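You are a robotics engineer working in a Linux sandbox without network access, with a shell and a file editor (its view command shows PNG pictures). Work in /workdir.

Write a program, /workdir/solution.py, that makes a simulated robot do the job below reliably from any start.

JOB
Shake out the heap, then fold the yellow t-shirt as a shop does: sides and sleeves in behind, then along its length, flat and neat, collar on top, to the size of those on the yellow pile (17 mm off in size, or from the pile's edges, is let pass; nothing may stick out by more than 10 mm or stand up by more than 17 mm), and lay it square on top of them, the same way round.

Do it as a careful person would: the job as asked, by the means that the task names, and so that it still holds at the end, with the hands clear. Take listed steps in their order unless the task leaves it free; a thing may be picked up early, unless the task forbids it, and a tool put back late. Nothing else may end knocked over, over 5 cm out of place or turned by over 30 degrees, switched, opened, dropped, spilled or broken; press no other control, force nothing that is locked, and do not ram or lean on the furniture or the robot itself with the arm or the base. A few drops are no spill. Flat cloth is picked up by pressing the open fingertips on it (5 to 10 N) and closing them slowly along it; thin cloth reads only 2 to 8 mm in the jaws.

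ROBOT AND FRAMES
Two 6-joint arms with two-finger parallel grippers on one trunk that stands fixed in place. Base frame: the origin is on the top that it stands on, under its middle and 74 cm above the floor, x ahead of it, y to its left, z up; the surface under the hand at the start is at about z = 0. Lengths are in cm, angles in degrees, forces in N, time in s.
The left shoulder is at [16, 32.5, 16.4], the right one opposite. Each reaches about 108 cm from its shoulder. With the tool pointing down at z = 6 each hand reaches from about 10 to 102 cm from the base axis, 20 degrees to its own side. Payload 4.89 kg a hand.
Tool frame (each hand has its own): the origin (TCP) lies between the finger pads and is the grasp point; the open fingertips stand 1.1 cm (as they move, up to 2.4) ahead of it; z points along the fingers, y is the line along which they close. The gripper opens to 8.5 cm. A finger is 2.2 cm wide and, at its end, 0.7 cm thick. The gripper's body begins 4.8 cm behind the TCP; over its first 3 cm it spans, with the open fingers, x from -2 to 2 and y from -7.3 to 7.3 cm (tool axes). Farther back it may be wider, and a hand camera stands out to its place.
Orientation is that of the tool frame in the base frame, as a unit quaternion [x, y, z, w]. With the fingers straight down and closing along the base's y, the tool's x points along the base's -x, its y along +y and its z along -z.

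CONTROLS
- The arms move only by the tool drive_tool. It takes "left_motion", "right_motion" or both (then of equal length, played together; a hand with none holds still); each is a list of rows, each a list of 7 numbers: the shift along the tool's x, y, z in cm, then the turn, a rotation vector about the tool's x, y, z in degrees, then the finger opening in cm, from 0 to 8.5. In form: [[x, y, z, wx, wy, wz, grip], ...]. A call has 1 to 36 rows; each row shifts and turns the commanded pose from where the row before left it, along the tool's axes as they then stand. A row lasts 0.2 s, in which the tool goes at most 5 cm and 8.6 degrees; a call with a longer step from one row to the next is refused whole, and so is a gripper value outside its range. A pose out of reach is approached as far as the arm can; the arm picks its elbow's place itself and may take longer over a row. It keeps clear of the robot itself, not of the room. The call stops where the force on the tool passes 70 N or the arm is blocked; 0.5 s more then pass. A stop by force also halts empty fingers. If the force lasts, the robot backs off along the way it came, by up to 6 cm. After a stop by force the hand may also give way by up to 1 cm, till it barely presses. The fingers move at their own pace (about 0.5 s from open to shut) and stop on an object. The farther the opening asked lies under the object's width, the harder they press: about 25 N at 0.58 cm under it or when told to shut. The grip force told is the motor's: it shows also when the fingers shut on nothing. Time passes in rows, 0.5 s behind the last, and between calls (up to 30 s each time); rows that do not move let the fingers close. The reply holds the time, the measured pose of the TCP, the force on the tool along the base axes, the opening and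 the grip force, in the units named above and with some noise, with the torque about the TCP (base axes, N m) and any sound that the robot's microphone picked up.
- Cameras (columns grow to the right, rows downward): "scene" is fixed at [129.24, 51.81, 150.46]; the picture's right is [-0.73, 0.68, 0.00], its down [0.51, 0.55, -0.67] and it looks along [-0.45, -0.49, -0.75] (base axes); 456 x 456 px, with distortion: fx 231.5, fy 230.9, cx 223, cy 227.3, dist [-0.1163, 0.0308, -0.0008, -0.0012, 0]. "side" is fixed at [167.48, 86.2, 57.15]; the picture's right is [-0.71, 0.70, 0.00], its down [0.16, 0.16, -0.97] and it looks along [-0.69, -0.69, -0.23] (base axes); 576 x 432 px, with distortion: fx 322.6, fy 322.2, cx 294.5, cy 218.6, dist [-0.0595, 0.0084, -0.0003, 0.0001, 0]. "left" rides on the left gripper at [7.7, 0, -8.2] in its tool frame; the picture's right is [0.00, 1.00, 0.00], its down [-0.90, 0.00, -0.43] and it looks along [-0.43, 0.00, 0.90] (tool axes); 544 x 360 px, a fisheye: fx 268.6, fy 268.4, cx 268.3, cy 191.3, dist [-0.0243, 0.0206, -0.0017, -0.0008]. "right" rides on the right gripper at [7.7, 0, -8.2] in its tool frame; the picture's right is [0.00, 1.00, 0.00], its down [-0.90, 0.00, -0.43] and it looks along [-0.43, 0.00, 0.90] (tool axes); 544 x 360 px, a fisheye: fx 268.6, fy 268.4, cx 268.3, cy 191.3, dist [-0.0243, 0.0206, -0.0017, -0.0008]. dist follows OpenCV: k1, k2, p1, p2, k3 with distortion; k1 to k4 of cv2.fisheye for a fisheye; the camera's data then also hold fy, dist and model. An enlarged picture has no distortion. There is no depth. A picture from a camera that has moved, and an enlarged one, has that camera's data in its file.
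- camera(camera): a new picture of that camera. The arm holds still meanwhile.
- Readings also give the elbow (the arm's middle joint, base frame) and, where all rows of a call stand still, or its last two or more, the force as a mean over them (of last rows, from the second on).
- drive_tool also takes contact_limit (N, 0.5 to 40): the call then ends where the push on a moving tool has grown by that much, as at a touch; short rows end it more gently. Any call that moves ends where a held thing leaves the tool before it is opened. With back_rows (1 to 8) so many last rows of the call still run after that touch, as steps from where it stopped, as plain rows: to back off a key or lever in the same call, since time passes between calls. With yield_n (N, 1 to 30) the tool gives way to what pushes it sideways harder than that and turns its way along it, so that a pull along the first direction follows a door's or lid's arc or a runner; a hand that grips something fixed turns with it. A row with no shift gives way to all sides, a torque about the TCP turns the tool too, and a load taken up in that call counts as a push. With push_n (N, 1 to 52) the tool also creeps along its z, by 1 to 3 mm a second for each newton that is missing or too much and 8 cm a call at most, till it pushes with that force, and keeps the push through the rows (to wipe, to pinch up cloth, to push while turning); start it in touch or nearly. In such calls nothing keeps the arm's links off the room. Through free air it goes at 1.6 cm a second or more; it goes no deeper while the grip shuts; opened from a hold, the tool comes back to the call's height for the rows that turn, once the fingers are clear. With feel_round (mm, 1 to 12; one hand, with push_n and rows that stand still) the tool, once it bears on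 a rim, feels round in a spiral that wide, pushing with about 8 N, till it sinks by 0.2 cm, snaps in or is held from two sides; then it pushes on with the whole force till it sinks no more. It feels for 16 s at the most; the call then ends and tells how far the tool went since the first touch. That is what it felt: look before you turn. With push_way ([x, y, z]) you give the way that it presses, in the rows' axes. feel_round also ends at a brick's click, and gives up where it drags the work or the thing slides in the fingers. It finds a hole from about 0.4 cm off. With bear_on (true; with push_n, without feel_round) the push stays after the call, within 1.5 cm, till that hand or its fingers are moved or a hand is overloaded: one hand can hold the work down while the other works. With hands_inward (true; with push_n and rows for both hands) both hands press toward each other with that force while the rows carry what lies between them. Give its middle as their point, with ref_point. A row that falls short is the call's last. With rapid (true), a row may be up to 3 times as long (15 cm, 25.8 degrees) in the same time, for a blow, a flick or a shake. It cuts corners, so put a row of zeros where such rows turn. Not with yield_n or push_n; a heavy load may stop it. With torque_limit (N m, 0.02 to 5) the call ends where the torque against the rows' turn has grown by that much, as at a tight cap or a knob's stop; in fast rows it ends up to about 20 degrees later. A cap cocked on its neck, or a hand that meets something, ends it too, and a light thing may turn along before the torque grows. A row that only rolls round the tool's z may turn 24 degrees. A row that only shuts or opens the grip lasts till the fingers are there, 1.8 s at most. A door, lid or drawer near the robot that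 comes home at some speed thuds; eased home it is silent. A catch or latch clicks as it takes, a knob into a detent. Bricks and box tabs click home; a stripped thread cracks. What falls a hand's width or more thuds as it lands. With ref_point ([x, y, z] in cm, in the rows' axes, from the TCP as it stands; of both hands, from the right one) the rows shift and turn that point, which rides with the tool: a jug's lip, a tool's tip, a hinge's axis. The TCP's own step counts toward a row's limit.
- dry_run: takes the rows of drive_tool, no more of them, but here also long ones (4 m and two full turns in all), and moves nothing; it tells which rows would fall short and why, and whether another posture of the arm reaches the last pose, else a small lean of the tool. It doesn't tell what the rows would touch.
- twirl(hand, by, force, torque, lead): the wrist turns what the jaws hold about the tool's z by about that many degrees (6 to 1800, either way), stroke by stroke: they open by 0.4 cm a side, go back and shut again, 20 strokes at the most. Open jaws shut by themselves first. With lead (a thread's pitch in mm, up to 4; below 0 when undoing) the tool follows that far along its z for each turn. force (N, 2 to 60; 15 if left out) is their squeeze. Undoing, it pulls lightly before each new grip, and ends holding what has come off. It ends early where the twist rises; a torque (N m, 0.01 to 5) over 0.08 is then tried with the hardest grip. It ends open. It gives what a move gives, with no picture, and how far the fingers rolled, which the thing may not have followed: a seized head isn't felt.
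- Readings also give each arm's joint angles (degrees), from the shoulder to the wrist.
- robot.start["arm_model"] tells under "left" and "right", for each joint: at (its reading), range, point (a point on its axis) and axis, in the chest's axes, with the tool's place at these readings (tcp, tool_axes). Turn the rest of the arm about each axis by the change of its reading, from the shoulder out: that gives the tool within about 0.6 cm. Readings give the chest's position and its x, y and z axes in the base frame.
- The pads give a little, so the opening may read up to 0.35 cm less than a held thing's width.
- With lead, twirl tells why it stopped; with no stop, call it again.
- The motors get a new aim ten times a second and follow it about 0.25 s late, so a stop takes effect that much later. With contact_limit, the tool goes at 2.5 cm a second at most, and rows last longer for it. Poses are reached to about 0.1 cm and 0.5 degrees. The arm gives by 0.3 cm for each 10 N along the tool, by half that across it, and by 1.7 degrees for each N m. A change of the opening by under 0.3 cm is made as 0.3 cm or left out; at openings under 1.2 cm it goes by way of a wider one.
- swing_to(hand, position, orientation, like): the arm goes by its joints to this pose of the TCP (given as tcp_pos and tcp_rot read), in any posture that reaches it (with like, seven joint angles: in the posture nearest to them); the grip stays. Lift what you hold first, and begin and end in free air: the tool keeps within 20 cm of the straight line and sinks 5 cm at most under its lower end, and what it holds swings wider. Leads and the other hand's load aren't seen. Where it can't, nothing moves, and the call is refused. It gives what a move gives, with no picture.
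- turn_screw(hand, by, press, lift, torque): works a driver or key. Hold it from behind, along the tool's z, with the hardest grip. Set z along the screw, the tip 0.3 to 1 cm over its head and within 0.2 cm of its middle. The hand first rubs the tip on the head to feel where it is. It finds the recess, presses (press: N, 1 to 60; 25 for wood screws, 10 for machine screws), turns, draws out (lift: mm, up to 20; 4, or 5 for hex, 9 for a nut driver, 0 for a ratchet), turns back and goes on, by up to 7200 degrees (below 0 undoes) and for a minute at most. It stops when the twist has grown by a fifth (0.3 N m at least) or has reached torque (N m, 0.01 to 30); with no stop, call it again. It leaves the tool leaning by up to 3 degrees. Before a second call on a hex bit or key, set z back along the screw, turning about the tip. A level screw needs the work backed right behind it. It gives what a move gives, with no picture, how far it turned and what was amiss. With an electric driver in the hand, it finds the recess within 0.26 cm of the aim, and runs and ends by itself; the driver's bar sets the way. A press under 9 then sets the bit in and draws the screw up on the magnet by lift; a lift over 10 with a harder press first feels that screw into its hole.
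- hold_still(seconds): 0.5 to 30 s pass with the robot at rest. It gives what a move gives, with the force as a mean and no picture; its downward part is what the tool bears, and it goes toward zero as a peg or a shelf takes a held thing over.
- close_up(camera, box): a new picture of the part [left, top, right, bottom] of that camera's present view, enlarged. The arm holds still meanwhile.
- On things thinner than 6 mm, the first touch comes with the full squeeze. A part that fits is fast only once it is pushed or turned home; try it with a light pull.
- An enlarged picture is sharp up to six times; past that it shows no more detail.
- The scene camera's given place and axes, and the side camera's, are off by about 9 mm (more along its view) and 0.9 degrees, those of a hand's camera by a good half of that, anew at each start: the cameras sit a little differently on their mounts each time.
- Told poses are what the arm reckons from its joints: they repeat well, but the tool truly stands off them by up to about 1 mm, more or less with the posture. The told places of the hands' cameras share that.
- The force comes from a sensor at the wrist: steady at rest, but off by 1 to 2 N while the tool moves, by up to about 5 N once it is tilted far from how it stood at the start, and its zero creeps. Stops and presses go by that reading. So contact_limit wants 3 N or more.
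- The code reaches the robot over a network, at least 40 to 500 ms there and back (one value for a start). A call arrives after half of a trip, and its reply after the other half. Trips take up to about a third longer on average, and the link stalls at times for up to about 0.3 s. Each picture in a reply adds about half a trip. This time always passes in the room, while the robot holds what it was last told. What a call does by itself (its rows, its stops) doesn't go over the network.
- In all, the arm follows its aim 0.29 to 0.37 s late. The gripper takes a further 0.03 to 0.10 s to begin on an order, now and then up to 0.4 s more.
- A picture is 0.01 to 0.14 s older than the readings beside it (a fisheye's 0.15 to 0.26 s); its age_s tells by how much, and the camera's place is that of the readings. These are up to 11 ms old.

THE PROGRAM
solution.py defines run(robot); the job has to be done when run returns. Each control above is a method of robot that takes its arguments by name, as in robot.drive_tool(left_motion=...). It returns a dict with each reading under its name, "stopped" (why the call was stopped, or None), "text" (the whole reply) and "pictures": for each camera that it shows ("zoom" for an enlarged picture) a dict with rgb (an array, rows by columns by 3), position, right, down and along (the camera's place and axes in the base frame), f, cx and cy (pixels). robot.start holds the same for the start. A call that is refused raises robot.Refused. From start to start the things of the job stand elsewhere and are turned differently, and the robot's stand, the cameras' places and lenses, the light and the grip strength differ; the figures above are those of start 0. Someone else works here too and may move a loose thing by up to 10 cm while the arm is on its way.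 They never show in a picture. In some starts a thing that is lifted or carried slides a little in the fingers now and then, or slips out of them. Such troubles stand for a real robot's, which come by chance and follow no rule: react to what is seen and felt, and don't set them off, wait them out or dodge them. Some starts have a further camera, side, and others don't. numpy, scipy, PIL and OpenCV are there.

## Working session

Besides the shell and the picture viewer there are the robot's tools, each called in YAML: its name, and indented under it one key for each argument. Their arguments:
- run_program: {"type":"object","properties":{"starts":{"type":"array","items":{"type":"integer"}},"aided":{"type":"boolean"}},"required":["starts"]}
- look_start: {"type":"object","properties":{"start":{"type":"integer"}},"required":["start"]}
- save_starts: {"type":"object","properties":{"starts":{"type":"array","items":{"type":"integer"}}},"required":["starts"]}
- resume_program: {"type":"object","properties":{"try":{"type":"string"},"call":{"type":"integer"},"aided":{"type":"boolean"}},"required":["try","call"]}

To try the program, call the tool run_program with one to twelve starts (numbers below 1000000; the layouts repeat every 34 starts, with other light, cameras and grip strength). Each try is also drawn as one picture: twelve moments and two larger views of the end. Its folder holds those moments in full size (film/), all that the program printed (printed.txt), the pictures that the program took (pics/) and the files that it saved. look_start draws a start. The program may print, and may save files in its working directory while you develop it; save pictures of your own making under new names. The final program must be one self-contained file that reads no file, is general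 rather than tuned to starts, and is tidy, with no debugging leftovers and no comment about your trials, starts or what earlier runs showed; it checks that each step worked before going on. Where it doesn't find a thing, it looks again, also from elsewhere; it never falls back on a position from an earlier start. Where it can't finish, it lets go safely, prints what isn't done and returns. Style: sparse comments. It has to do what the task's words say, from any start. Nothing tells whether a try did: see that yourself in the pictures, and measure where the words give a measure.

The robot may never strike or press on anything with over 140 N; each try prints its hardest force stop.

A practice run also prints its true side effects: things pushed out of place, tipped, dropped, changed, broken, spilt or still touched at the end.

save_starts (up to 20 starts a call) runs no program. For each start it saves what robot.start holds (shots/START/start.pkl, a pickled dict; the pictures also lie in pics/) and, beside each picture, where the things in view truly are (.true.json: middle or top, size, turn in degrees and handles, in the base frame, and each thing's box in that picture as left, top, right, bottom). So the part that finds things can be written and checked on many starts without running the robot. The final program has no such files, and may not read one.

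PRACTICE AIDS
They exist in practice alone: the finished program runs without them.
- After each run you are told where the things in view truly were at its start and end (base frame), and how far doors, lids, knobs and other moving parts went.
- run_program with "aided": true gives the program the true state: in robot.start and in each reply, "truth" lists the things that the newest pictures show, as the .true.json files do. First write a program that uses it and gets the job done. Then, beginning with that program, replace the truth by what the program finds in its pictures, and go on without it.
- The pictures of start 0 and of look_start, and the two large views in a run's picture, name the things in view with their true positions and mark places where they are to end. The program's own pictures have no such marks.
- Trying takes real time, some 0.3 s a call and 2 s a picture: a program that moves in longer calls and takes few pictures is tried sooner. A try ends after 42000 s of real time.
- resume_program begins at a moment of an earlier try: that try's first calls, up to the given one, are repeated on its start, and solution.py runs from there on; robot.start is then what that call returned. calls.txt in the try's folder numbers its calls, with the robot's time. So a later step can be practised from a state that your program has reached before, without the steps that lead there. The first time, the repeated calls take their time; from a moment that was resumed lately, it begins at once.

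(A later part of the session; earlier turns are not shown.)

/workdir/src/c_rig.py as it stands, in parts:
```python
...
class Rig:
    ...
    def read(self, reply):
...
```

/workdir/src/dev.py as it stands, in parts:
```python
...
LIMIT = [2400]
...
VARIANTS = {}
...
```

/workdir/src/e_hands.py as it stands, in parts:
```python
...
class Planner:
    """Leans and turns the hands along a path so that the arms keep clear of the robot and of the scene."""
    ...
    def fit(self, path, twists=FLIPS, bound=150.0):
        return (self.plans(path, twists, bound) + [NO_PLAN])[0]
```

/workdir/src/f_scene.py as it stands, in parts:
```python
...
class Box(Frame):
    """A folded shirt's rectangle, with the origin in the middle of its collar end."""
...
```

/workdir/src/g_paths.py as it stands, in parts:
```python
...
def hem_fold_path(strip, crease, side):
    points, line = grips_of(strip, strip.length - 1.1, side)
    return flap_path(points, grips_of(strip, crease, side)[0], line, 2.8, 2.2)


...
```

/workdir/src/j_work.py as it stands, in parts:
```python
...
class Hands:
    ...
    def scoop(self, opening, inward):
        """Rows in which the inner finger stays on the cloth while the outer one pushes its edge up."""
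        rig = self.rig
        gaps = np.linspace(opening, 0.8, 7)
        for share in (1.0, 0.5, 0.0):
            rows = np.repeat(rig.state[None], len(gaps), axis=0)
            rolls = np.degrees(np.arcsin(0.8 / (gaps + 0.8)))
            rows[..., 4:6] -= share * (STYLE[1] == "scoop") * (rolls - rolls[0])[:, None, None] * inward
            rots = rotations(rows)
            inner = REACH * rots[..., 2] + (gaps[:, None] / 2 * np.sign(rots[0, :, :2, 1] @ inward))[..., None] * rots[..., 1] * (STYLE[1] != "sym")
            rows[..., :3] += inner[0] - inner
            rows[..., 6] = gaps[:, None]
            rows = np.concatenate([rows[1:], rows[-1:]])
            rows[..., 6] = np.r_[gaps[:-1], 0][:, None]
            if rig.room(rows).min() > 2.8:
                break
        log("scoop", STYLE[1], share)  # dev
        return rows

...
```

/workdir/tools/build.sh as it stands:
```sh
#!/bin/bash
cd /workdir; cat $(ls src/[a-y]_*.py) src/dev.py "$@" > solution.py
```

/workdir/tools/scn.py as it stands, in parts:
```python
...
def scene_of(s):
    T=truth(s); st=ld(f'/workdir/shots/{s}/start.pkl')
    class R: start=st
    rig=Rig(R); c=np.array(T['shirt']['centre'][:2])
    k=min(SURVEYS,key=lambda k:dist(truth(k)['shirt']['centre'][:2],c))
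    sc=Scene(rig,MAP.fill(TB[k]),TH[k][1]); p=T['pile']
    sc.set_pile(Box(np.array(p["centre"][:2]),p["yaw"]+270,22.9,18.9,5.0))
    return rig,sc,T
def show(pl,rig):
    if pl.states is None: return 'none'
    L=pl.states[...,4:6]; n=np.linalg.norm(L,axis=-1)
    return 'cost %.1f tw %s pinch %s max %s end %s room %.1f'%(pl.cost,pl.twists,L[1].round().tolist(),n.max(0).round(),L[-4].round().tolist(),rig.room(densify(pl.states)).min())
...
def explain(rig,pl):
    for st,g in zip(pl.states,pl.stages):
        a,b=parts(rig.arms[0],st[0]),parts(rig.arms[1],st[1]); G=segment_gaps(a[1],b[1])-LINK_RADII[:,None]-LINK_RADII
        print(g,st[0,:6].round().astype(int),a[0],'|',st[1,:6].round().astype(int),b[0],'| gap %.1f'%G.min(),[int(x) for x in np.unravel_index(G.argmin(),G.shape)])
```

```bash
cd /workdir; cat > exp/v14.py <<'E'
VARIANTS.update({0:["F","hold","scoop"],1:["F","scoop","hold"],3:["F","hold","hold"],4:["H","hold","scoop"],10:["F","sym","hold"],13:["H","scoop","sym"],7:["F","scoop","sym"],
 2:["F","scoop","hold"],14:["F","hold","sym"],29:["F","sym","scoop"],17:["H","hold","sym"],12:["F","hold","scoop"]})
LIMIT[0]=3300
E
tools/build.sh exp/v14.py; export OMP_NUM_THREADS=1; (python tools/sim.py 0 1 4 10 13 > /tmp/a.txt 2>&1 & python tools/sim.py 7 2 14 17 12 > /tmp/b.txt 2>&1; wait); grep -h "^==\|TROUBLE\|Error\|scoop\|placed\|^stack\|^layout\|^plan" /tmp/a.txt /tmp/b.txt | sed 's/np.float64//g' | cut -c1-200
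```

```text
== start 0
start 0 ['F', 'hold', 'scoop']
layout {1: (41.82494778304786), -1: (25.91919233122241)} {1: [([30.0, 23.0], 90, (59.2)), ([55.0, 15.0], 30, (76.5))], -1: [([14.0, 5.0], 180, (33.8)), ([22.0, -20.0], -120, (37.3)), ([15.0, -25.0], -
plan tips 20.6 (210, 90) lay [41. 21.] 75 1 pinch [[[9.4, 9.1, 2.4, 286.0, -1.4, 4.8, 0.0], [14.6, 26.5, 2.4, 346.0, 34.0, -8.5, 0.0]]]
plan hem 36.4 (0, 0) lay [14.  5.] 180 -1 pinch [[[18.1, -6.6, 2.4, -15.1, 4.8, -1.3, 0.0], [45.5, -14.1, 2.4, 164.9, 9.7, -2.6, 0.0]]]
TROUBLE the hem is out of reach
== end 0 fold2 clock 151 awake 27 minroom 3.0 cpu 86
AssertionError: [-0.09468003108860854, 0.04781276702743361, 0.11898413164624032, 9.59814467045718, -0.03861140867720049, -1.8242366435845898, 1.4999999999999996]
== start 1
start 1 ['F', 'scoop', 'hold']
layout {1: (16.998178890068992), -1: (8.992062323866095)} {1: [([15.0, -28.0], -120, (33.9)), ([20.0, -22.0], -105, (40.0)), ([25.0, 18.0], 90, (56.4))], -1: [([25.0, 18.0], 90, (56.5)), ([25.0, -20.0
plan tips 22.5 (180, 90) lay [36. 19.] 75 1 pinch [[[9.6, 9.2, 2.4, 256.1, 0.0, 0.0, 0.0], [14.7, 26.8, 2.4, 346.1, 34.0, -8.4, 0.0]]]
plan hem 50.2 (0, 0) lay [ 20. -22.] -105 1 pinch [[[13.2, -9.2, 2.5, -15.1, 14.5, -3.9, 0.0], [40.5, -16.6, 2.4, 164.9, 9.7, -2.6, 0.0]]]
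plan hem 37.6 (180, 180) lay [ 15. -28.] -120 1 pinch [[[33.7, -27.2, 2.4, -15.0, 9.7, -2.6, 0.0], [5.5, -19.6, 2.4, 165.0, -29.0, 7.8, 0.0]]]
stack [35.5  8.4] [240.   22.4  19.4] 9.3 [[[27.4, 10.4, 2.8, -30.0, -4.7, 11.9, 0.0], [41.2, 2.3, 2.8, 150.0, 12.7, 1.9, 0.0]]] [[35.3, 41.7, 9.7, -104.0, -7.3, -8.5, 0.0], [31.4, 26.9, 9.8, 76.0, -1
scoop scoop 1.0
== end 1 fold3 clock 207 awake 44 minroom 2.8 cpu 86
AssertionError: [-0.09468003108860817, 0.047812767027437725, 0.11898413164623867, 9.59814467045718, -0.038611408677205576, -1.8242366435845834, 1.4999999999999996]
== start 4
start 4 ['H', 'hold', 'scoop']
layout {1: (12.396762699152976), -1: (6.525001391109651)} {1: [([60.0, 18.0], 30, (26.2)), ([55.0, 13.0], 30, (28.8)), ([20.0, -22.0], -105, (34.5))], -1: [([17.0, -20.0], -120, (24.5)), ([27.0, -18.0
plan tips 15.9 (240, 270) lay [56. -8.] -45 1 pinch [[[14.3, 26.7, 2.5, 136.1, 18.0, -17.3, 0.0], [10.0, 9.1, 2.5, 346.1, 24.3, -6.0, 0.0]]]
plan hem 49.9 (0, 180) lay [60. 18.] 30 1 pinch [[[22.2, 4.9, 2.5, 43.0, -14.6, -13.6, 0.0], [43.2, 24.5, 2.4, 403.0, 0.0, 0.0, 0.0]]]
stack [24.5 -3.6] [30.  22.3 19.5] 15.1 [[[38.3, 13.7, 2.8, -60.0, 4.4, 8.3, 0.0], [46.5, -0.3, 2.8, 300.0, 14.4, -9.0, 0.0]]] [[38.1, 25.8, 9.4, 60.0, -0.2, -40.3, 0.0], [46.7, 39.2, 8.9, 420.0, 31.5
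scoop hold 1.0
   placed at [[8.7, -7.7], [8.6, 7.4]]
stack [24.3 44.3] [330.   23.5  19.5] 8.1 [[[47.2, 40.4, 8.4, -120.0, 11.9, 4.7, 0.0], [39.1, 26.4, 8.4, 60.0, 1.9, -12.7, 0.0]]] [[47.1, 40.2, 9.4, -120.0, 35.3, -8.8, 0.0], [39.2, 26.6, 9.4, 60.0, 2
scoop scoop 1.0
== end 4 done clock 217 awake 39 minroom 3.7 cpu 77
== start 10
layout {1: (19.54228363423077), -1: (14.142029564425265)} {1: [([17.0, 18.0], 120, (48.4)), ([12.0, -30.0], -120, (70.3)), ([12.0, 23.0], 120, (78.2))], -1: [([15.0, -25.0], -120, (28.4))]}
plan tips 22.1 (180, 90) lay [38. 12.] 60 1 pinch [[[9.4, 9.4, 2.4, 255.4, 0.0, 0.0, 0.0], [14.7, 26.8, 2.4, 345.4, 33.9, -8.9, 0.0]]]
plan hem 39.6 (0, 180) lay [ 15. -25.] -120 -1 pinch [[[9.6, -9.6, 2.5, -30.0, 17.3, -10.0, 0.0], [34.0, -23.7, 2.4, 330.0, 8.7, -5.0, 0.0]]]
stack [35.  11.1] [239.9  22.3  19.4] 14.8 [[[26.9, 13.1, 2.8, -30.1, -0.3, 9.4, 0.0], [40.8, 5.1, 2.8, 149.9, 12.7, 1.9, 0.0]]] [[41.1, 44.1, 9.8, -132.9, 6.8, 7.3, 0.0], [31.1, 32.5, 9.7, 47.1, 14.4
scoop sym 1.0
   placed at [[-9.0, 7.7], [-9.0, -7.4]]
TROUBLE the pile is out of reach with the shirt
== end 10 done clock 194 awake 38 minroom 2.8 cpu 77
AssertionError: [-0.10273615567351446, 0.047655057464179695, 0.11016887625605454, 9.633852180953534, 0.022817314318130038, -1.4117225013907122, 1.4999999999999996]
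== start 13
start 13 ['H', 'scoop', 'sym']
layout {1: (6.974721523800354), -1: (3.1173002675491777)} {1: [([53.0, 5.0], 0, (26.7)), ([58.0, 15.0], 30, (40.4)), ([50.0, 10.0], 30, (46.3))], -1: [([22.0, -20.0], -120, (25.2)), ([22.0, 17.0], 105
plan tips 15.7 (240, 270) lay [ 53. -11.] -45 1 pinch [[[14.2, 26.7, 2.5, 136.1, 18.0, -17.3, 0.0], [9.9, 9.1, 2.5, 346.1, 24.3, -6.0, 0.0]]]
plan hem 49.7 (0, 0) lay [53.  5.] 0 1 pinch [[[39.9, 22.6, 2.4, -135.0, 0.0, 0.0, 0.0], [19.9, 2.6, 2.4, 45.0, 0.0, 0.0, 0.0]]]
stack [11.4  4.9] [360.   22.2  19.2] 12.3 [[[31.9, 12.7, 2.8, -90.0, 8.0, 5.0, 0.0], [31.9, -3.0, 2.8, 90.0, 8.0, -10.0, 0.0]]] [[32.4, 25.4, 9.5, 30.9, -4.3, -31.7, 0.0], [46.0, 33.2, 9.4, 210.9, 18
scoop scoop 1.0
== end 13 fold3 clock 173 awake 29 minroom 3.2 cpu 82
== start 7
start 7 ['F', 'scoop', 'sym']
layout {1: (26.288531266215674), -1: (11.581595457540741)} {1: [([17.0, 22.0], 105, (56.4)), ([30.0, 20.0], 90, (62.7))], -1: [([17.0, 20.0], 120, (54.2))]}
plan tips 19.7 (180, 90) lay [32. 20.] 90 1 pinch [[[9.4, 9.4, 2.4, 255.4, 0.0, 0.0, 0.0], [14.7, 26.8, 2.4, 345.4, 33.9, -8.9, 0.0]]]
plan hem 61.5 (180, 180) lay [17. 22.] 105 1 pinch [[[18.1, -13.3, 2.4, 180.0, -10.0, 0.0, 0.0], [46.5, -13.3, 2.4, 360.0, 10.0, -0.0, 0.0]]]
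stack [ 28.2 -17.9] [105.1  22.4  19.4] 16.2 [[[35.8, -13.4, 2.8, 15.1, 26.2, -1.2, 0.0], [19.9, -17.7, 2.8, 15.1, 6.9, -6.4, 0.0]]] [[44.0, 48.2, 9.9, 33.0, 14.1, 15.1, 0.0], [30.8, 39.1, 9.8, 33.0, 
scoop scoop 0.0
   placed at [[-7.9, 7.3], [-7.9, -8.1]]
TROUBLE the pile is out of reach with the shirt
== end 7 done clock 202 awake 37 minroom 2.8 cpu 84
== start 2
start 2 ['F', 'scoop', 'hold']
layout {1: (8.945431360429524), -1: inf} {1: [([58.0, -5.0], 0, (10.8))], -1: [([35.0, -28.0], -90, (107.5))]}
plan tips 10.8 (0, 0) lay [ 35. -24.] -90 1 pinch [[[29.8, -3.3, 2.4, -59.3, -5.1, 8.6, 0.0], [39.2, -19.1, 2.4, 120.7, 5.1, -8.6, 0.0]]]
plan hem 43.8 (0, 0) lay [58. -5.] 0 1 pinch [[[20.8, 8.3, 2.4, 0.0, -5.0, 0.0, 0.0], [49.0, 8.3, 2.5, 180.0, -20.0, 0.0, 0.0]]]
stack [16.4 -5.7] [360.   22.2  19.6] 12.0 [[[18.8, 2.5, 2.8, -90.0, -8.0, 15.0, 0.0], [18.8, -13.8, 2.8, 90.0, -8.0, -0.0, 0.0]]] [[42.6, -38.7, 9.5, -90.0, 30.0, 25.0, 0.0], [42.7, -55.5, 9.3, 90.0,
scoop scoop 0.5
   placed at [[-8.0, -7.4], [-7.9, 8.0]]
stack [ 45.1 -47.1] [180.   23.5  19.6] 11.8 [[[42.8, -38.9, 8.4, 90.0, 8.0, 15.0, 0.0], [42.8, -55.2, 8.4, 90.0, 8.0, -10.0, 0.0]]] [[42.6, -38.7, 9.5, 90.0, 30.0, 25.0, 0.0], [42.7, -55.1, 9.4, 90.0
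scoop hold 1.0
stack [ 45.1 -47.1] [180.   23.5  19.6] 11.8 [[[42.8, -38.9, 8.4, 90.0, 8.0, 15.0, 0.0], [42.8, -55.2, 8.4, 90.0, 8.0, -10.0, 0.0]]] [[42.6, -38.7, 9.5, 90.0, 30.0, 25.0, 0.0], [42.7, -55.1, 9.4, 90.0
scoop hold 1.0
stack [ 45.1 -47.1] [180.   23.5  19.6] 11.8 [[[42.8, -38.9, 8.4, 90.0, 8.0, 15.0, 0.0], [42.8, -55.2, 8.4, 90.0, 8.0, -10.0, 0.0]]] [[42.6, -38.7, 9.5, 90.0, 30.0, 25.0, 0.0], [42.7, -55.1, 9.4, 90.0
scoop hold 1.0
TROUBLE the folded shirt cannot be picked up
== end 2 done clock 222 awake 39 minroom 2.8 cpu 73
== start 14
layout {1: (5.045518890627727), -1: inf} {1: [([58.0, -5.0], 0, (10.7))], -1: [([22.0, 15.0], 105, (98.9))]}
plan tips 10.8 (0, 0) lay [ 35. -24.] -90 1 pinch [[[29.8, -3.0, 2.4, -59.3, -5.1, 8.6, 0.0], [39.2, -18.8, 2.4, 120.7, 5.1, -8.6, 0.0]]]
plan hem 43.7 (0, 0) lay [58. -5.] 0 1 pinch [[[20.8, 8.3, 2.4, 0.0, -5.0, 0.0, 0.0], [49.0, 8.3, 2.5, 180.0, -20.0, 0.0, 0.0]]]
stack [16.4 -5.7] [360.   22.2  19.2] 8.3 [[[18.8, 2.3, 2.8, -90.0, -8.0, 15.0, 0.0], [18.8, -13.6, 2.8, 90.0, -8.0, 0.0, 0.0]]] [[40.9, -39.2, 9.4, -66.0, 25.9, 27.9, 0.0], [47.4, -53.8, 9.3, 114.0, 
scoop hold 1.0
   placed at [[-7.8, -7.2], [-7.8, 7.7]]
stack [ 46.3 -45.4] [204.   23.4  19.2] 7.0 [[[40.9, -39.0, 8.4, -66.0, 1.2, 17.0, 0.0], [47.3, -53.6, 8.4, 114.0, 11.4, -5.9, 0.0]]] [[41.8, -38.8, 9.4, -66.0, 25.9, 27.9, 0.0], [48.1, -53.0, 9.4, 11
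scoop sym 1.0
stack [ 46.3 -45.4] [204.   23.4  19.2] 7.0 [[[40.9, -39.0, 8.4, -66.0, 1.2, 17.0, 0.0], [47.3, -53.6, 8.4, 114.0, 11.4, -5.9, 0.0]]] [[41.8, -38.8, 9.4, -66.0, 25.9, 27.9, 0.0], [48.1, -53.0, 9.4, 11
scoop sym 1.0
stack [ 46.3 -45.4] [204.   23.4  19.2] 7.0 [[[40.9, -39.0, 8.4, -66.0, 1.2, 17.0, 0.0], [47.3, -53.6, 8.4, 114.0, 11.4, -5.9, 0.0]]] [[41.8, -38.8, 9.4, -66.0, 25.9, 27.9, 0.0], [48.1, -53.0, 9.4, 11
scoop sym 1.0
TROUBLE the folded shirt cannot be picked up
== end 14 done clock 222 awake 39 minroom 2.9 cpu 79
== start 17
layout {1: (11.040983501673773), -1: inf} {1: [([58.0, -10.0], -30, (6.7)), ([55.0, -10.0], -15, (10.7)), ([47.0, -17.0], -45, (15.8))], -1: [([33.0, 12.0], 75, (16.3)), ([32.0, -22.0], -105, (18.0)),
plan tips 4.1 (0, 180) lay [46. 19.] 60 1 pinch [[[39.9, -3.0, 2.4, -58.9, -5.2, 8.6, 0.0], [49.3, -18.6, 2.4, 301.1, 5.2, -8.6, 0.0]]]
plan hem 9.0 (0, 0) lay [ 58. -10.] -30 1 pinch [[[17.4, -2.3, 2.5, -30.0, 13.0, -7.5, 0.0], [41.9, -16.4, 2.4, 150.0, 8.7, -5.0, 0.0]]]
stack [21.8 10.8] [330.1  22.4  19.4] 11.2 [[[43.7, 7.4, 2.8, -119.9, 11.9, 4.7, 0.0], [35.7, -6.5, 2.8, 60.1, 1.9, -12.7, 0.0]]] [[34.3, -38.7, 9.8, -74.0, 3.4, 6.2, 0.0], [37.9, -53.3, 9.8, 106.0, -
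scoop hold 1.0
   placed at [[8.6, -7.4], [8.6, 7.4]]
TROUBLE the pile is out of reach with the shirt
== end 17 done clock 179 awake 37 minroom 3.3 cpu 69
== start 12
start 12 ['F', 'hold', 'scoop']
layout {1: (0.5775641534962238), -1: (2.540794043411992)} {1: [], -1: []}
plan tips 3.3 (30, 30) lay [-41.  28.] 135 -1 pinch [[[-5.2, 19.0, 2.5, 15.4, -14.5, -4.0, 0.0], [12.5, 14.4, 2.4, 195.4, 9.6, 2.6, 0.0]]]
TROUBLE no free way for the arms
== end 12 heap clock 30 awake 0 minroom 4.7 cpu 40
```

```bash
cd /workdir; sed -i 's|rolls = np.degrees(np.arcsin(0.8 / (gaps + 0.8)))|rolls = 20 * np.linspace(0, 1, len(gaps)) ** 2|' src/j_work.py; grep -n "^hem \|^strip\|^fold" /tmp/a.txt | head -6 | cut -c1-200; cat > /tmp/p.py <<'E'
exec(open('/workdir/tools/scn.py').read())
rig,sc,T=scene_of(0); pl=Planner(rig,sc)
for c,w in (((34.5,5),18.9),((34.3,5),19.3),((34.8,5),18)):
  box=Box(np.array(c),180,44,w)
  for side in (1,-1):
    p=pl.fit(hem_fold_path(box,23.7,side),bound=600); print(c,w,side,show(p,rig))
    if p.states is not None and w==18.9: explain(rig,p)
E
python /tmp/p.py | cut -c1-230
```

```text
10:hem tucked 32.0 [-27.5  18.7] 8.6 miss 1.57 top 30.7 reach 3.5 -16.6 armpits [0. 0.] face 1 0.0
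16:hem tucked 6.1 [42.7 31.1] 255.2 miss 0.16 top 11.0 reach 22.2 -22.0 armpits [17.7 17.5] face 1 -3.0891383580623426
22:hem tucked -0.0 [56.1  5.4] 180.0 miss 0.0 top 0.1 reach 23.6 -23.6 armpits [18.1 18.1] face 1 0.0
25:fold [[10.5, 22.2], [42.4, 14.5]] 2.6 [[[45.6, -16.8, 2.4, 0.0, 10.0, 0.0, 0.0], [13.8, -9.1, 2.4, 180.0, -5.0, 0.0, 0.0]]] [[45.6, 8.1, 3.6, 0.0, 10.0, 30.0, 0.0], [14.2, 0.4, 3.6, 180.0, 5.0, 30.
34:fold [[10.7, -21.7], [42.4, -14.0]] 25.7 [[[14.0, 19.9, 2.5, 180.0, 15.0, -0.0, 0.0], [45.6, 27.6, 2.4, 180.0, 0.0, 0.0, 0.0]]] [[13.3, 11.6, 3.7, 180.0, -0.0, -25.0, 0.0], [45.9, 3.7, 3.5, 180.0, 
40:strip [56.2  5.7] 180.0 [19.6 19.6 19.6 19.6 19.6 19.6 19.6 19.6 19.6 19.6 19.6 19.6 19.6 19.6
(34.5, 5) 18.9 1 none
(34.5, 5) 18.9 -1 cost 2.9 tw (0, 0) pinch [[0.0, 0.0], [-0.0, -25.0]] max [36. 36.] end [[35.0, 10.0], [35.0, -10.0]] room 3.2
above [ 14  13   8 -90   0   5] r6.9 j[ 46 -23 150 131  87 -44] own2-6 8.4 hand 11.3 mast1-9 8.1 | [ 14  -3   8  90   0 -25] r4.1 j[ 48  -9 152 162  74 -39] own1-6 6.9 hand 13.6 mast1-9 1.6 | gap 12.6 [10, 10]
pinch [ 14  13   2 -90   0   0] r5.9 j[ 49  -8 152 144  90 -41] own1-6 6.9 hand 10.6 mast1-9 6.8 | [ 14  -3   2  90   0 -25] r3.4 j[ 48   7 156 182  74 -39] own1-6 4.4 hand 13.6 mast1-9 0.9 | gap 11.8 [7, 7]
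fold [ 18  13  11 -90   5   5] r10.1 j[ 37 -23 144 120  83 -53] own1-8 11.2 hand 12.0 mast1-9 11.2 | [ 18  -3  11  90   5 -20] r8.6 j[ 43 -11 143 142  72 -46] own2-6 12.5 hand 14.0 mast1-9 6.1 | gap 11.8 [7, 7]
fold [ 24  13  17 -90  10  10] r13.1 j[ 24 -22 133 106  77 -67] own1-8 16.0 hand 13.1 mast1-10 18.8 | [ 24  -3  17  90  10 -15] r14.0 j[ 36 -10 127 118  72 -54] own2-6 20.1 hand 14.0 mast1-10 15.3 | gap 11.8 [7, 7]
fold [ 34  13  20 -90  20  10] r13.5 j[ 17  -7 117  94  75 -76] own2-6 23.8 hand 13.5 mast1-2 19.5 | [ 34  -3  20  90  20 -10] r14.0 j[ 29   3 108  99  72 -63] own2-6 26.0 hand 14.0 mast1-2 20.6 | gap 10.7 [7, 7]
fold [ 43  13  18 -90  25  10] r13.6 j[ 13   8 105  91  75 -80] own2-6 26.7 hand 13.6 mast1-2 19.3 | [ 43  -3  18  90  25 -10] r14.1 j[ 24  16  96  92  71 -69] own2-6 27.8 hand 14.1 mast1-2 20.1 | gap 10.6 [7, 7]
fold [ 49  13  12 -90  30  10] r13.7 j[ 11  22  96  90  75 -82] own2-6 27.8 hand 13.7 mast1-2 19.2 | [ 49  -3  12  90  30 -10] r14.2 j[ 21  28  87  90  71 -74] own2-6 28.0 hand 14.2 mast1-2 19.8 | gap 10.6 [7, 7]
fold [ 52  13   4 -90  35  10] r13.8 j[ 11  33  93  92  75 -84] own2-6 28.0 hand 13.8 mast1-2 19.1 | [ 52  -2   4  90  35 -10] r14.4 j[ 20  39  83  91  70 -76] own2-6 28.0 hand 14.4 mast1-2 19.7 | gap 10.5 [7, 7]
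open [ 52  13   4 -90  35  10] r13.8 j[ 11  33  93  92  75 -84] own2-6 28.0 hand 13.8 mast1-2 19.1 | [ 52  -2   4  90  35 -10] r14.4 j[ 20  38  83  91  70 -76] own2-6 28.0 hand 14.4 mast1-2 19.7 | gap 10.5 [7, 7]
wipe [ 55  13   4 -90  35  10] r13.8 j[ 10  36  87  90  75 -84] own2-6 28.0 hand 13.8 mast1-2 19.1 | [ 55  -2   4  90  35 -10] r14.4 j[ 19  42  77  88  70 -77] own2-6 28.0 hand 14.4 mast1-2 19.6 | gap 10.5 [7, 7]
rise [ 56  13   9 -90  35  10] r13.7 j[ 10  34  82  83  75 -85] own2-6 28.0 hand 13.7 mast1-2 19.1 | [ 56  -2   9  90  35 -10] r14.3 j[ 19  40  73  81  70 -77] own2-6 28.0 hand 14.3 mast1-2 19.6 | gap 10.5 [7, 7]
(34.3, 5) 19.3 1 none
(34.3, 5) 19.3 -1 cost 3.0 tw (0, 0) pinch [[0.0, 0.0], [-0.0, -20.0]] max [36. 36.] end [[35.0, 10.0], [35.0, -10.0]] room 2.9
(34.8, 5) 18 1 none
(34.8, 5) 18 -1 cost 2.9 tw (0, 0) pinch [[0.0, 0.0], [-0.0, -25.0]] max [36. 36.] end [[35.0, 10.0], [35.0, -10.0]] room 3.1
```

```bash
cd /workdir; cat tools/build.sh; cat exp/v14.py; wc -l src/*.py
```

```text
#!/bin/bash
cd /workdir; cat $(ls src/[a-y]_*.py) src/dev.py "$@" > solution.py
VARIANTS.update({0:["F","hold","scoop"],1:["F","scoop","hold"],3:["F","hold","hold"],4:["H","hold","scoop"],10:["F","sym","hold"],13:["H","scoop","sym"],7:["F","scoop","sym"],
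 2:["F","scoop","hold"],14:["F","hold","sym"],29:["F","sym","scoop"],17:["H","hold","sym"],12:["F","hold","scoop"]})
LIMIT[0]=3300
   49 src/a_head.py
   82 src/b_kin.py
  177 src/c_rig.py
  179 src/d_view.py
   60 src/dev.py
  163 src/e_hands.py
  136 src/f_scene.py
  119 src/g_paths.py
  144 src/h_places.py
  225 src/i_eyes.py
  359 src/j_work.py
 1693 total
```

```bash
cd /workdir; cat src/e_hands.py src/g_paths.py
```

```text
# ---------------------------------------------------------------- planning for two hands that hold cloth

REACH = 2.4
LEANS = np.array([(a, b) for a in range(-75, 76, 15) for b in range(-75, 76, 15) if math.hypot(a, b) < 80], float)
NUDGES = np.array(list(itertools.product((-10, -5, 0, 5, 10), repeat=2)), float)
FLIPS = list(itertools.product((0, 180), repeat=2))
TWISTS = list(itertools.product(range(0, 360, 30), repeat=2))


def finger_reach(opening):
    return math.sqrt(32.66 - (opening / 2 - 0.6) ** 2) - 3.3


def fingertips(states):
    return states[..., :3] + REACH * rotations(states)[..., 2]


def touching_corner(states):
    """Where a leaning fingertip meets the table, from its middle, in the tool's axes."""
    return -0.7 * np.tanh(4 * rotations(states)[..., 2, :1]) * [1, 0, 0]


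def strain(room):
    return 0.15 * np.maximum(0, 6.5 - room) ** 2 + 40 * np.maximum(0, 3.3 - room)


class Path:
    """Marks for both hands: states whose places are the fingertips' and whose leans are only wished for."""

    def __init__(self, tilt=(0.0, 0.0)):
        self.marks, self.stages, self.weights, self.tilt = [], [], [], tilt

    def add(self, stage, tips, angle, grip=0.0, roll=(0.0, 0.0), weight=0.25):
        """The hands face each other along the angle, which points from the right one to the left."""
        splay = 12 * heading(angle)
        mark = np.array([[*tips[0], angle - 180, *(roll + splay), grip], [*tips[1], angle, *(roll - splay), grip]])
        last = self.marks[-1] if self.marks else mark
        count = math.ceil(max(np.linalg.norm(mark[:, :3] - last[:, :3], axis=1).max() / 11, 1))
        self.marks += [last + (mark - last) * (k + 1) / count for k in range(count)]
        self.stages += [stage] * count
        self.weights += [0.25] * (count - 1) + [weight]

    def hold(self, stage, centre, z, angle, gap, **options):
        reach = gap / 2 * heading(angle)
        self.add(stage, [at(centre + reach, z), at(centre - reach, z)], angle, **options)

    def carry(self, stage, centre, z, angle, gap):
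        """Goes to that hold, turning the line between the hands on the way."""
        left, right = self.marks[-1][:, :3]
        begun = self.marks[-1][1, 3]
        begin = np.array([*(left + right) / 2, begun + wrap(bearing(left - right) - begun), dist(left, right)])
        change = np.array([*centre, z, angle, gap]) - begin
        count = math.ceil(max(np.linalg.norm(change[:3]) + abs(change[3]) * gap / 115, abs(change[3]) / 2, 1) / 11)
        for share in np.arange(1, count + 1) / count:
            x, y, height, turn, apart = begin + change * [share, share, math.sqrt(share), share, share]
            self.hold(stage, np.array([x, y]), height, turn, apart)


class Plan:
    def __init__(self, cost, states=None, stages=(), twists=None):
        self.cost, self.states, self.stages, self.twists = cost, states, np.array(stages), twists

    def __getitem__(self, stage):
        return self.states[self.stages == stage].copy()


NO_PLAN = Plan(np.inf)


def cheapest_way(own, moves, pairs):
    """One choice a mark for each hand, at the least sum of their own, moving and shared costs."""
    if not pairs:
        return [np.array(x) for x in zip(*(cheapest_chain(own[i], moves[i]) for i in (0, 1)))]
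    total, steps = own[0][0][:, None] + own[1][0] + pairs.get(0, 0), []
    for k in range(1, len(own[0])):
        first = total[:, None, :] + moves[0][k - 1][:, :, None]
        second = first.min(0)[:, :, None] + moves[1][k - 1][None]
        steps.append((first.argmin(0), second.argmin(1)))
        total = second.min(1) + own[0][k][:, None] + own[1][k] + pairs.get(k, 0)
    chain = [np.unravel_index(total.argmin(), total.shape)]
    for first, second in steps[::-1]:
        right = second[chain[-1]]
        chain.append((first[chain[-1][0], right], right))
    return np.array([total.min()]), np.array(chain[::-1]).T


def cheapest_chain(own, moves):
    total, steps = own[0], []
    for cost, move in zip(own[1:], moves):
        steps.append((total[:, None] + move).argmin(0))
        total = (total[:, None] + move).min(0) + cost
    chain = [total.argmin()]
    for step in steps[::-1]:
        chain.append(step[chain[-1]])
    return total.min(), chain[::-1]


class Planner:
    """Leans and turns the hands along a path so that the arms keep clear of the robot and of the scene."""

    def __init__(self, rig, scene):
        self.rig, self.scene = rig, scene

    def options(self, i, path, twist, leans):
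        """States, links, costs and costs of moving on, for leans (marks, n, 2) along and across the hand's yaw."""
        marks = np.array(path.marks)
        states = np.repeat(marks[:, i, None], leans.shape[1], axis=1)
        odd = wrap(2 * twist) / 2
        pinching = np.isin(path.stages, ("above", "pinch"))
        lifted = np.cumsum(~pinching) / (path.stages.count("lift") + 1e-9)
        states[..., 3] += (twist - odd * np.minimum(lifted, 1))[:, None]
        yaw = np.radians(states[..., 3:4])
        states[..., 4:6] = leans * np.cos(yaw) + leans[..., ::-1] * [-1, 1] * np.sin(yaw)
        states[pinching, :, 4:6] += path.tilt
        rots = rotations(states)
        states[..., :3] -= REACH * rots[..., 2]
        _, links, room = self.rig.arms[i].solve(states[..., :3], rots)
        cost = strain(np.minimum(room, self.scene.headroom(links) + 2.5))
        cost += np.array(path.weights)[:, None] * ((states[..., 4:6] - marks[:, i, None, 4:6]) ** 2).sum(-1) / 900
        cost += 1e3 * (pinching[:, None] & (leans[..., 1] != 0))
        tops = np.stack([marks[:, 0, :3], marks[:, :, :3].mean(1), marks[:, 1, :3]], 1)
        curtain = segment_gaps(links[:, :, :4], np.stack([tops, tops * [1, 1, 0]], 2)[:, None]) - LINK_RADII[:4, None]
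        cost += 0.1 * np.maximum(0, 3 - curtain.min((-1, -2))) ** 2
        jumps = np.linalg.norm(leans[:-1, :, None] - leans[1:, None], axis=-1)
        moves = (jumps / 40) ** 2 + 1e3 * (jumps > 22)
        return states, links, cost, moves

    def together(self, sides, bound):
        pairs = {}
        while True:
            costs, chain = cheapest_way([side[2] for side in sides], [side[3] for side in sides], pairs)
            if costs.sum() >= bound:
                return np.inf, chain
            links = [side[1][np.arange(len(picks)), picks] for side, picks in zip(sides, chain)]
            tight = [k for k in np.flatnonzero(arms_gap(*links) < 6) if k not in pairs]
            if not tight:
                return costs.sum(), chain
            pairs.update({k: strain(arms_gaps(sides[0][1][k], sides[1][1][k])) for k in tight})

    def plans(self, path, twists, bound):
        """Plans for these turns of the two hands about their own axes, the cheapest first."""
        coarse = np.broadcast_to(LEANS, (len(path.marks), *LEANS.shape))
        sides = [{twist: self.options(i, path, twist, coarse) for twist in {pair[i] for pair in twists}} for i in (0, 1)]
        alone = [{twist: cheapest_chain(*side[2:])[0] for twist, side in choices.items()} for choices in sides]
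        extra = {pair: sum(0.5 * abs(heading(t)[1]) + 0.3 * (abs(wrap(t)) > 90) for t in pair) for pair in twists}
        found = []
        for least, pair in sorted((alone[0][pair[0]] + alone[1][pair[1]] + extra[pair], pair) for pair in twists):
            cost, chain = self.together([sides[i][pair[i]] for i in (0, 1)], 2 * bound + 5) if least < 2 * bound else (np.inf, None)
            if cost < np.inf:
                fine = [self.options(i, path, pair[i], LEANS[chain[i]][:, None] + NUDGES) for i in (0, 1)]
                cost, chain = self.together(fine, bound)
                states = np.stack([side[0][np.arange(len(picks)), picks] for side, picks in zip(fine, chain)], 1)
                if "pinch" in path.stages:
                    states[..., :3] -= np.einsum("khij,hj->khi", rotations(states), touching_corner(states[1]))
                if cost < bound and self.rig.room(densify(states)).min() > 2.8:
                    found.append(Plan(cost + extra[pair], states, path.stages, pair))
                    bound = min(bound, cost + 2.0 * (len(twists) > 4))
        return sorted(found, key=lambda plan: plan.cost)

    def fit(self, path, twists=FLIPS, bound=150.0):
        return (self.plans(path, twists, bound) + [NO_PLAN])[0]


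# ---------------------------------------------------------------- the shirt and the ways it is handled

LENGTH, HALF_WIDTH = 44.0, 15.7
HALF_OUTLINE = [(0, 5.4), (5, 14), (10, 24), (18.3, 19.8), (18, HALF_WIDTH), (LENGTH, HALF_WIDTH)]
OUTLINE = np.array(HALF_OUTLINE + [(u, -v) for u, v in HALF_OUTLINE[::-1]])
SHOULDER = np.array([(5, 14), (6.5, 16.5), (10, 17.5), (16, 17)])
SLEEVE_GRIP, HEM_GRIP = np.array([10.5, 22.5]), np.array([42.5, 14.5])
SLEEVE_SPAN, HEM_SPAN = 43.0, 28.5
HANG, LAY_BACK, LAY_CURVE = 45.0, 47.0, [(41, 38), (29, 28), (7, 4.5), (0, 1.0)]
STYLE = ["F", "hold", "hold"]  # dev


def hand_line(angle):
    """The bearing from the right hand to the left, counted so that turning between two of them never crosses the arms."""
    return 90 + wrap(angle - 90)


def pinch_path(points, z, angle, opening, tilt=(0.0, 0.0)):
    path = Path(tilt)
    path.add("above", [at(point, z + 6) for point in points], angle, opening)
    path.add("pinch", [at(point, z) for point in points], angle, weight=1.5)
    return path


def leave(path, way, opening, wipe):
    tips, angle = path.marks[-1][:, :3], path.marks[-1][1, 3]
    roll = path.marks[-1][:, 4:6].mean(0)
    path.add("open", tips + 0.1 * UP, angle, opening, roll)
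    path.add("wipe", tips + wipe, angle, opening, roll)
    path.add("rise", tips + wipe + at(way, 5), angle, opening, roll)


class Lay:
    """Where hanging cloth is laid out: the hands end at `end`, going along `angle`, the left one on that side."""

    def __init__(self, end, angle, side, cost=0.0):
        self.end, self.way, self.side, self.cost = end, heading(angle), side, cost
        self.line = hand_line(angle + 90 * side)
        self.top = end - LAY_BACK * self.way

    def finish(self, path, gap):
        path.hold("stretch", self.top, HANG, self.line, gap)
        path.hold("shake", self.top, HANG - 10, self.line, gap)
        path.hold("shake", self.top, HANG, self.line, gap)
        for back, z in LAY_CURVE:
            path.hold("lay", self.end - back * self.way, z, self.line, gap)
        path.weights[-1] = 1.0
        leave(path, self.way, 1.4, at(3.5 * self.way, -0.2))
        return path

    def path_from(self, points, opening, gap):
        line = hand_line(bearing(points[0] - points[1]))
        path = pinch_path(points, 0.0, line, opening)
        path.add("lift", [at(point, 6) for point in points], line)
        path.carry("lift", self.top, HANG, self.line, min(max(dist(*points) - 2, 20), gap - 2))
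        return self.finish(path, gap)


def flap_path(points, feet, line, opening, level):
    """Takes the cloth at the points over the crease on which the feet lie, and lets it go at that height."""
    inward, radius = unit(feet[0] - points[0]), np.linalg.norm(feet - points, axis=1) - opening / 2
    path = pinch_path(points, 0.0, line, opening)
    for turn in (30, 60, 90, 120, 150, 180):
        across, up = heading(turn)
        heights = 0.5 + 0.9 * radius * up + (level - 0.5) * turn / 180
        path.add("fold", np.c_[feet - np.outer(radius * across, inward), heights], line, roll=inward * turn / 5)
    path.weights[-1] = 1.0
    leave(path, inward, 1.4, at(3.2 * inward, 0.0))
    return path


def side_fold_path(frame, grips, crease, order):
    """Takes the sleeve and the hem corner (u, v) over the crease; with order 1 the left hand has the hem."""
    grips, line = np.array(grips)[::-order], hand_line(frame.angle + 90 - 90 * order)
    return flap_path(frame.xy(grips), frame.xy(np.c_[grips[:, 0], [crease, crease]]), line, 2.5, 1.5)


def grips_of(box, u, side):
    """Two spots across a folded shirt, the left hand's on that side, and the line between the hands."""
    across = side * (box.width / 2 - 1.7)
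    return box.xy([(u, across), (u, -across)]), hand_line(box.angle + 90 * side)


def hem_fold_path(strip, crease, side):
    points, line = grips_of(strip, strip.length - 1.1, side)
    return flap_path(points, grips_of(strip, crease, side)[0], line, 2.8, 2.2)


def grip_u(packet):
    return packet.length - 2.0 if STYLE[0] == "H" else 2.7


def pile_keys(path, pile, side, packet):
    """Draws the hanging shirt over the pile's edge and lays it down."""
    line, gap, hang = hand_line(pile.angle - 90 * side), packet.width - 3.7, pile.length - 4.2
    end = pile.length - (4.0 if STYLE[1] != "sym" else 3.0) + 0.7 * (STYLE[0] == "H")
    keys = [(-6, hang + 2, 0), (-2.5, hang - 3, 0), (4.5, hang - 7, 10), (11, 7.5, 20), (end - 3, 4, 30), (end, 1.8, 35)]
    way = pile.axes[0]
    if STYLE[0] == "F":
        keys, way = [(pile.length - along, height, roll) for along, height, roll in keys], -way
    (path.carry if path.marks else path.hold)("lift", pile.xy((keys[0][0], 0)), pile.top + keys[0][1], line, gap)
    for along, height, roll in keys[1:]:
        path.hold("lay", pile.xy((along, 0)), pile.top + height, line, gap, roll=roll * way)
    path.weights[-1] = 1.5
    leave(path, 0.2 * way, 1.7, at(4.2 * way, 0.4))
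    return path


def place_path(packet, pile, side):
    """Lifts the folded shirt by one end and takes it to the pile."""
    u = grip_u(packet)
    inward = np.sign(packet.length / 2 - u)
    points, line = grips_of(packet, u, -side if packet.top else side)
    path, hang = pinch_path(points, packet.top + 0.4, line, 5.0, -8 * inward * packet.axes[0]), pile.length - 4.0
    for along, height in ((0.06, 0.14), (0.27, 0.47), (0.46, 0.8), (0.58, 1.1)):
        path.hold("lift", packet.xy((u + inward * (2 * (STYLE[1] != "sym") + along * hang), 0)), packet.top + 1 + height * hang, line, packet.width - 3.7)
    return pile_keys(path, pile, side, packet)
```

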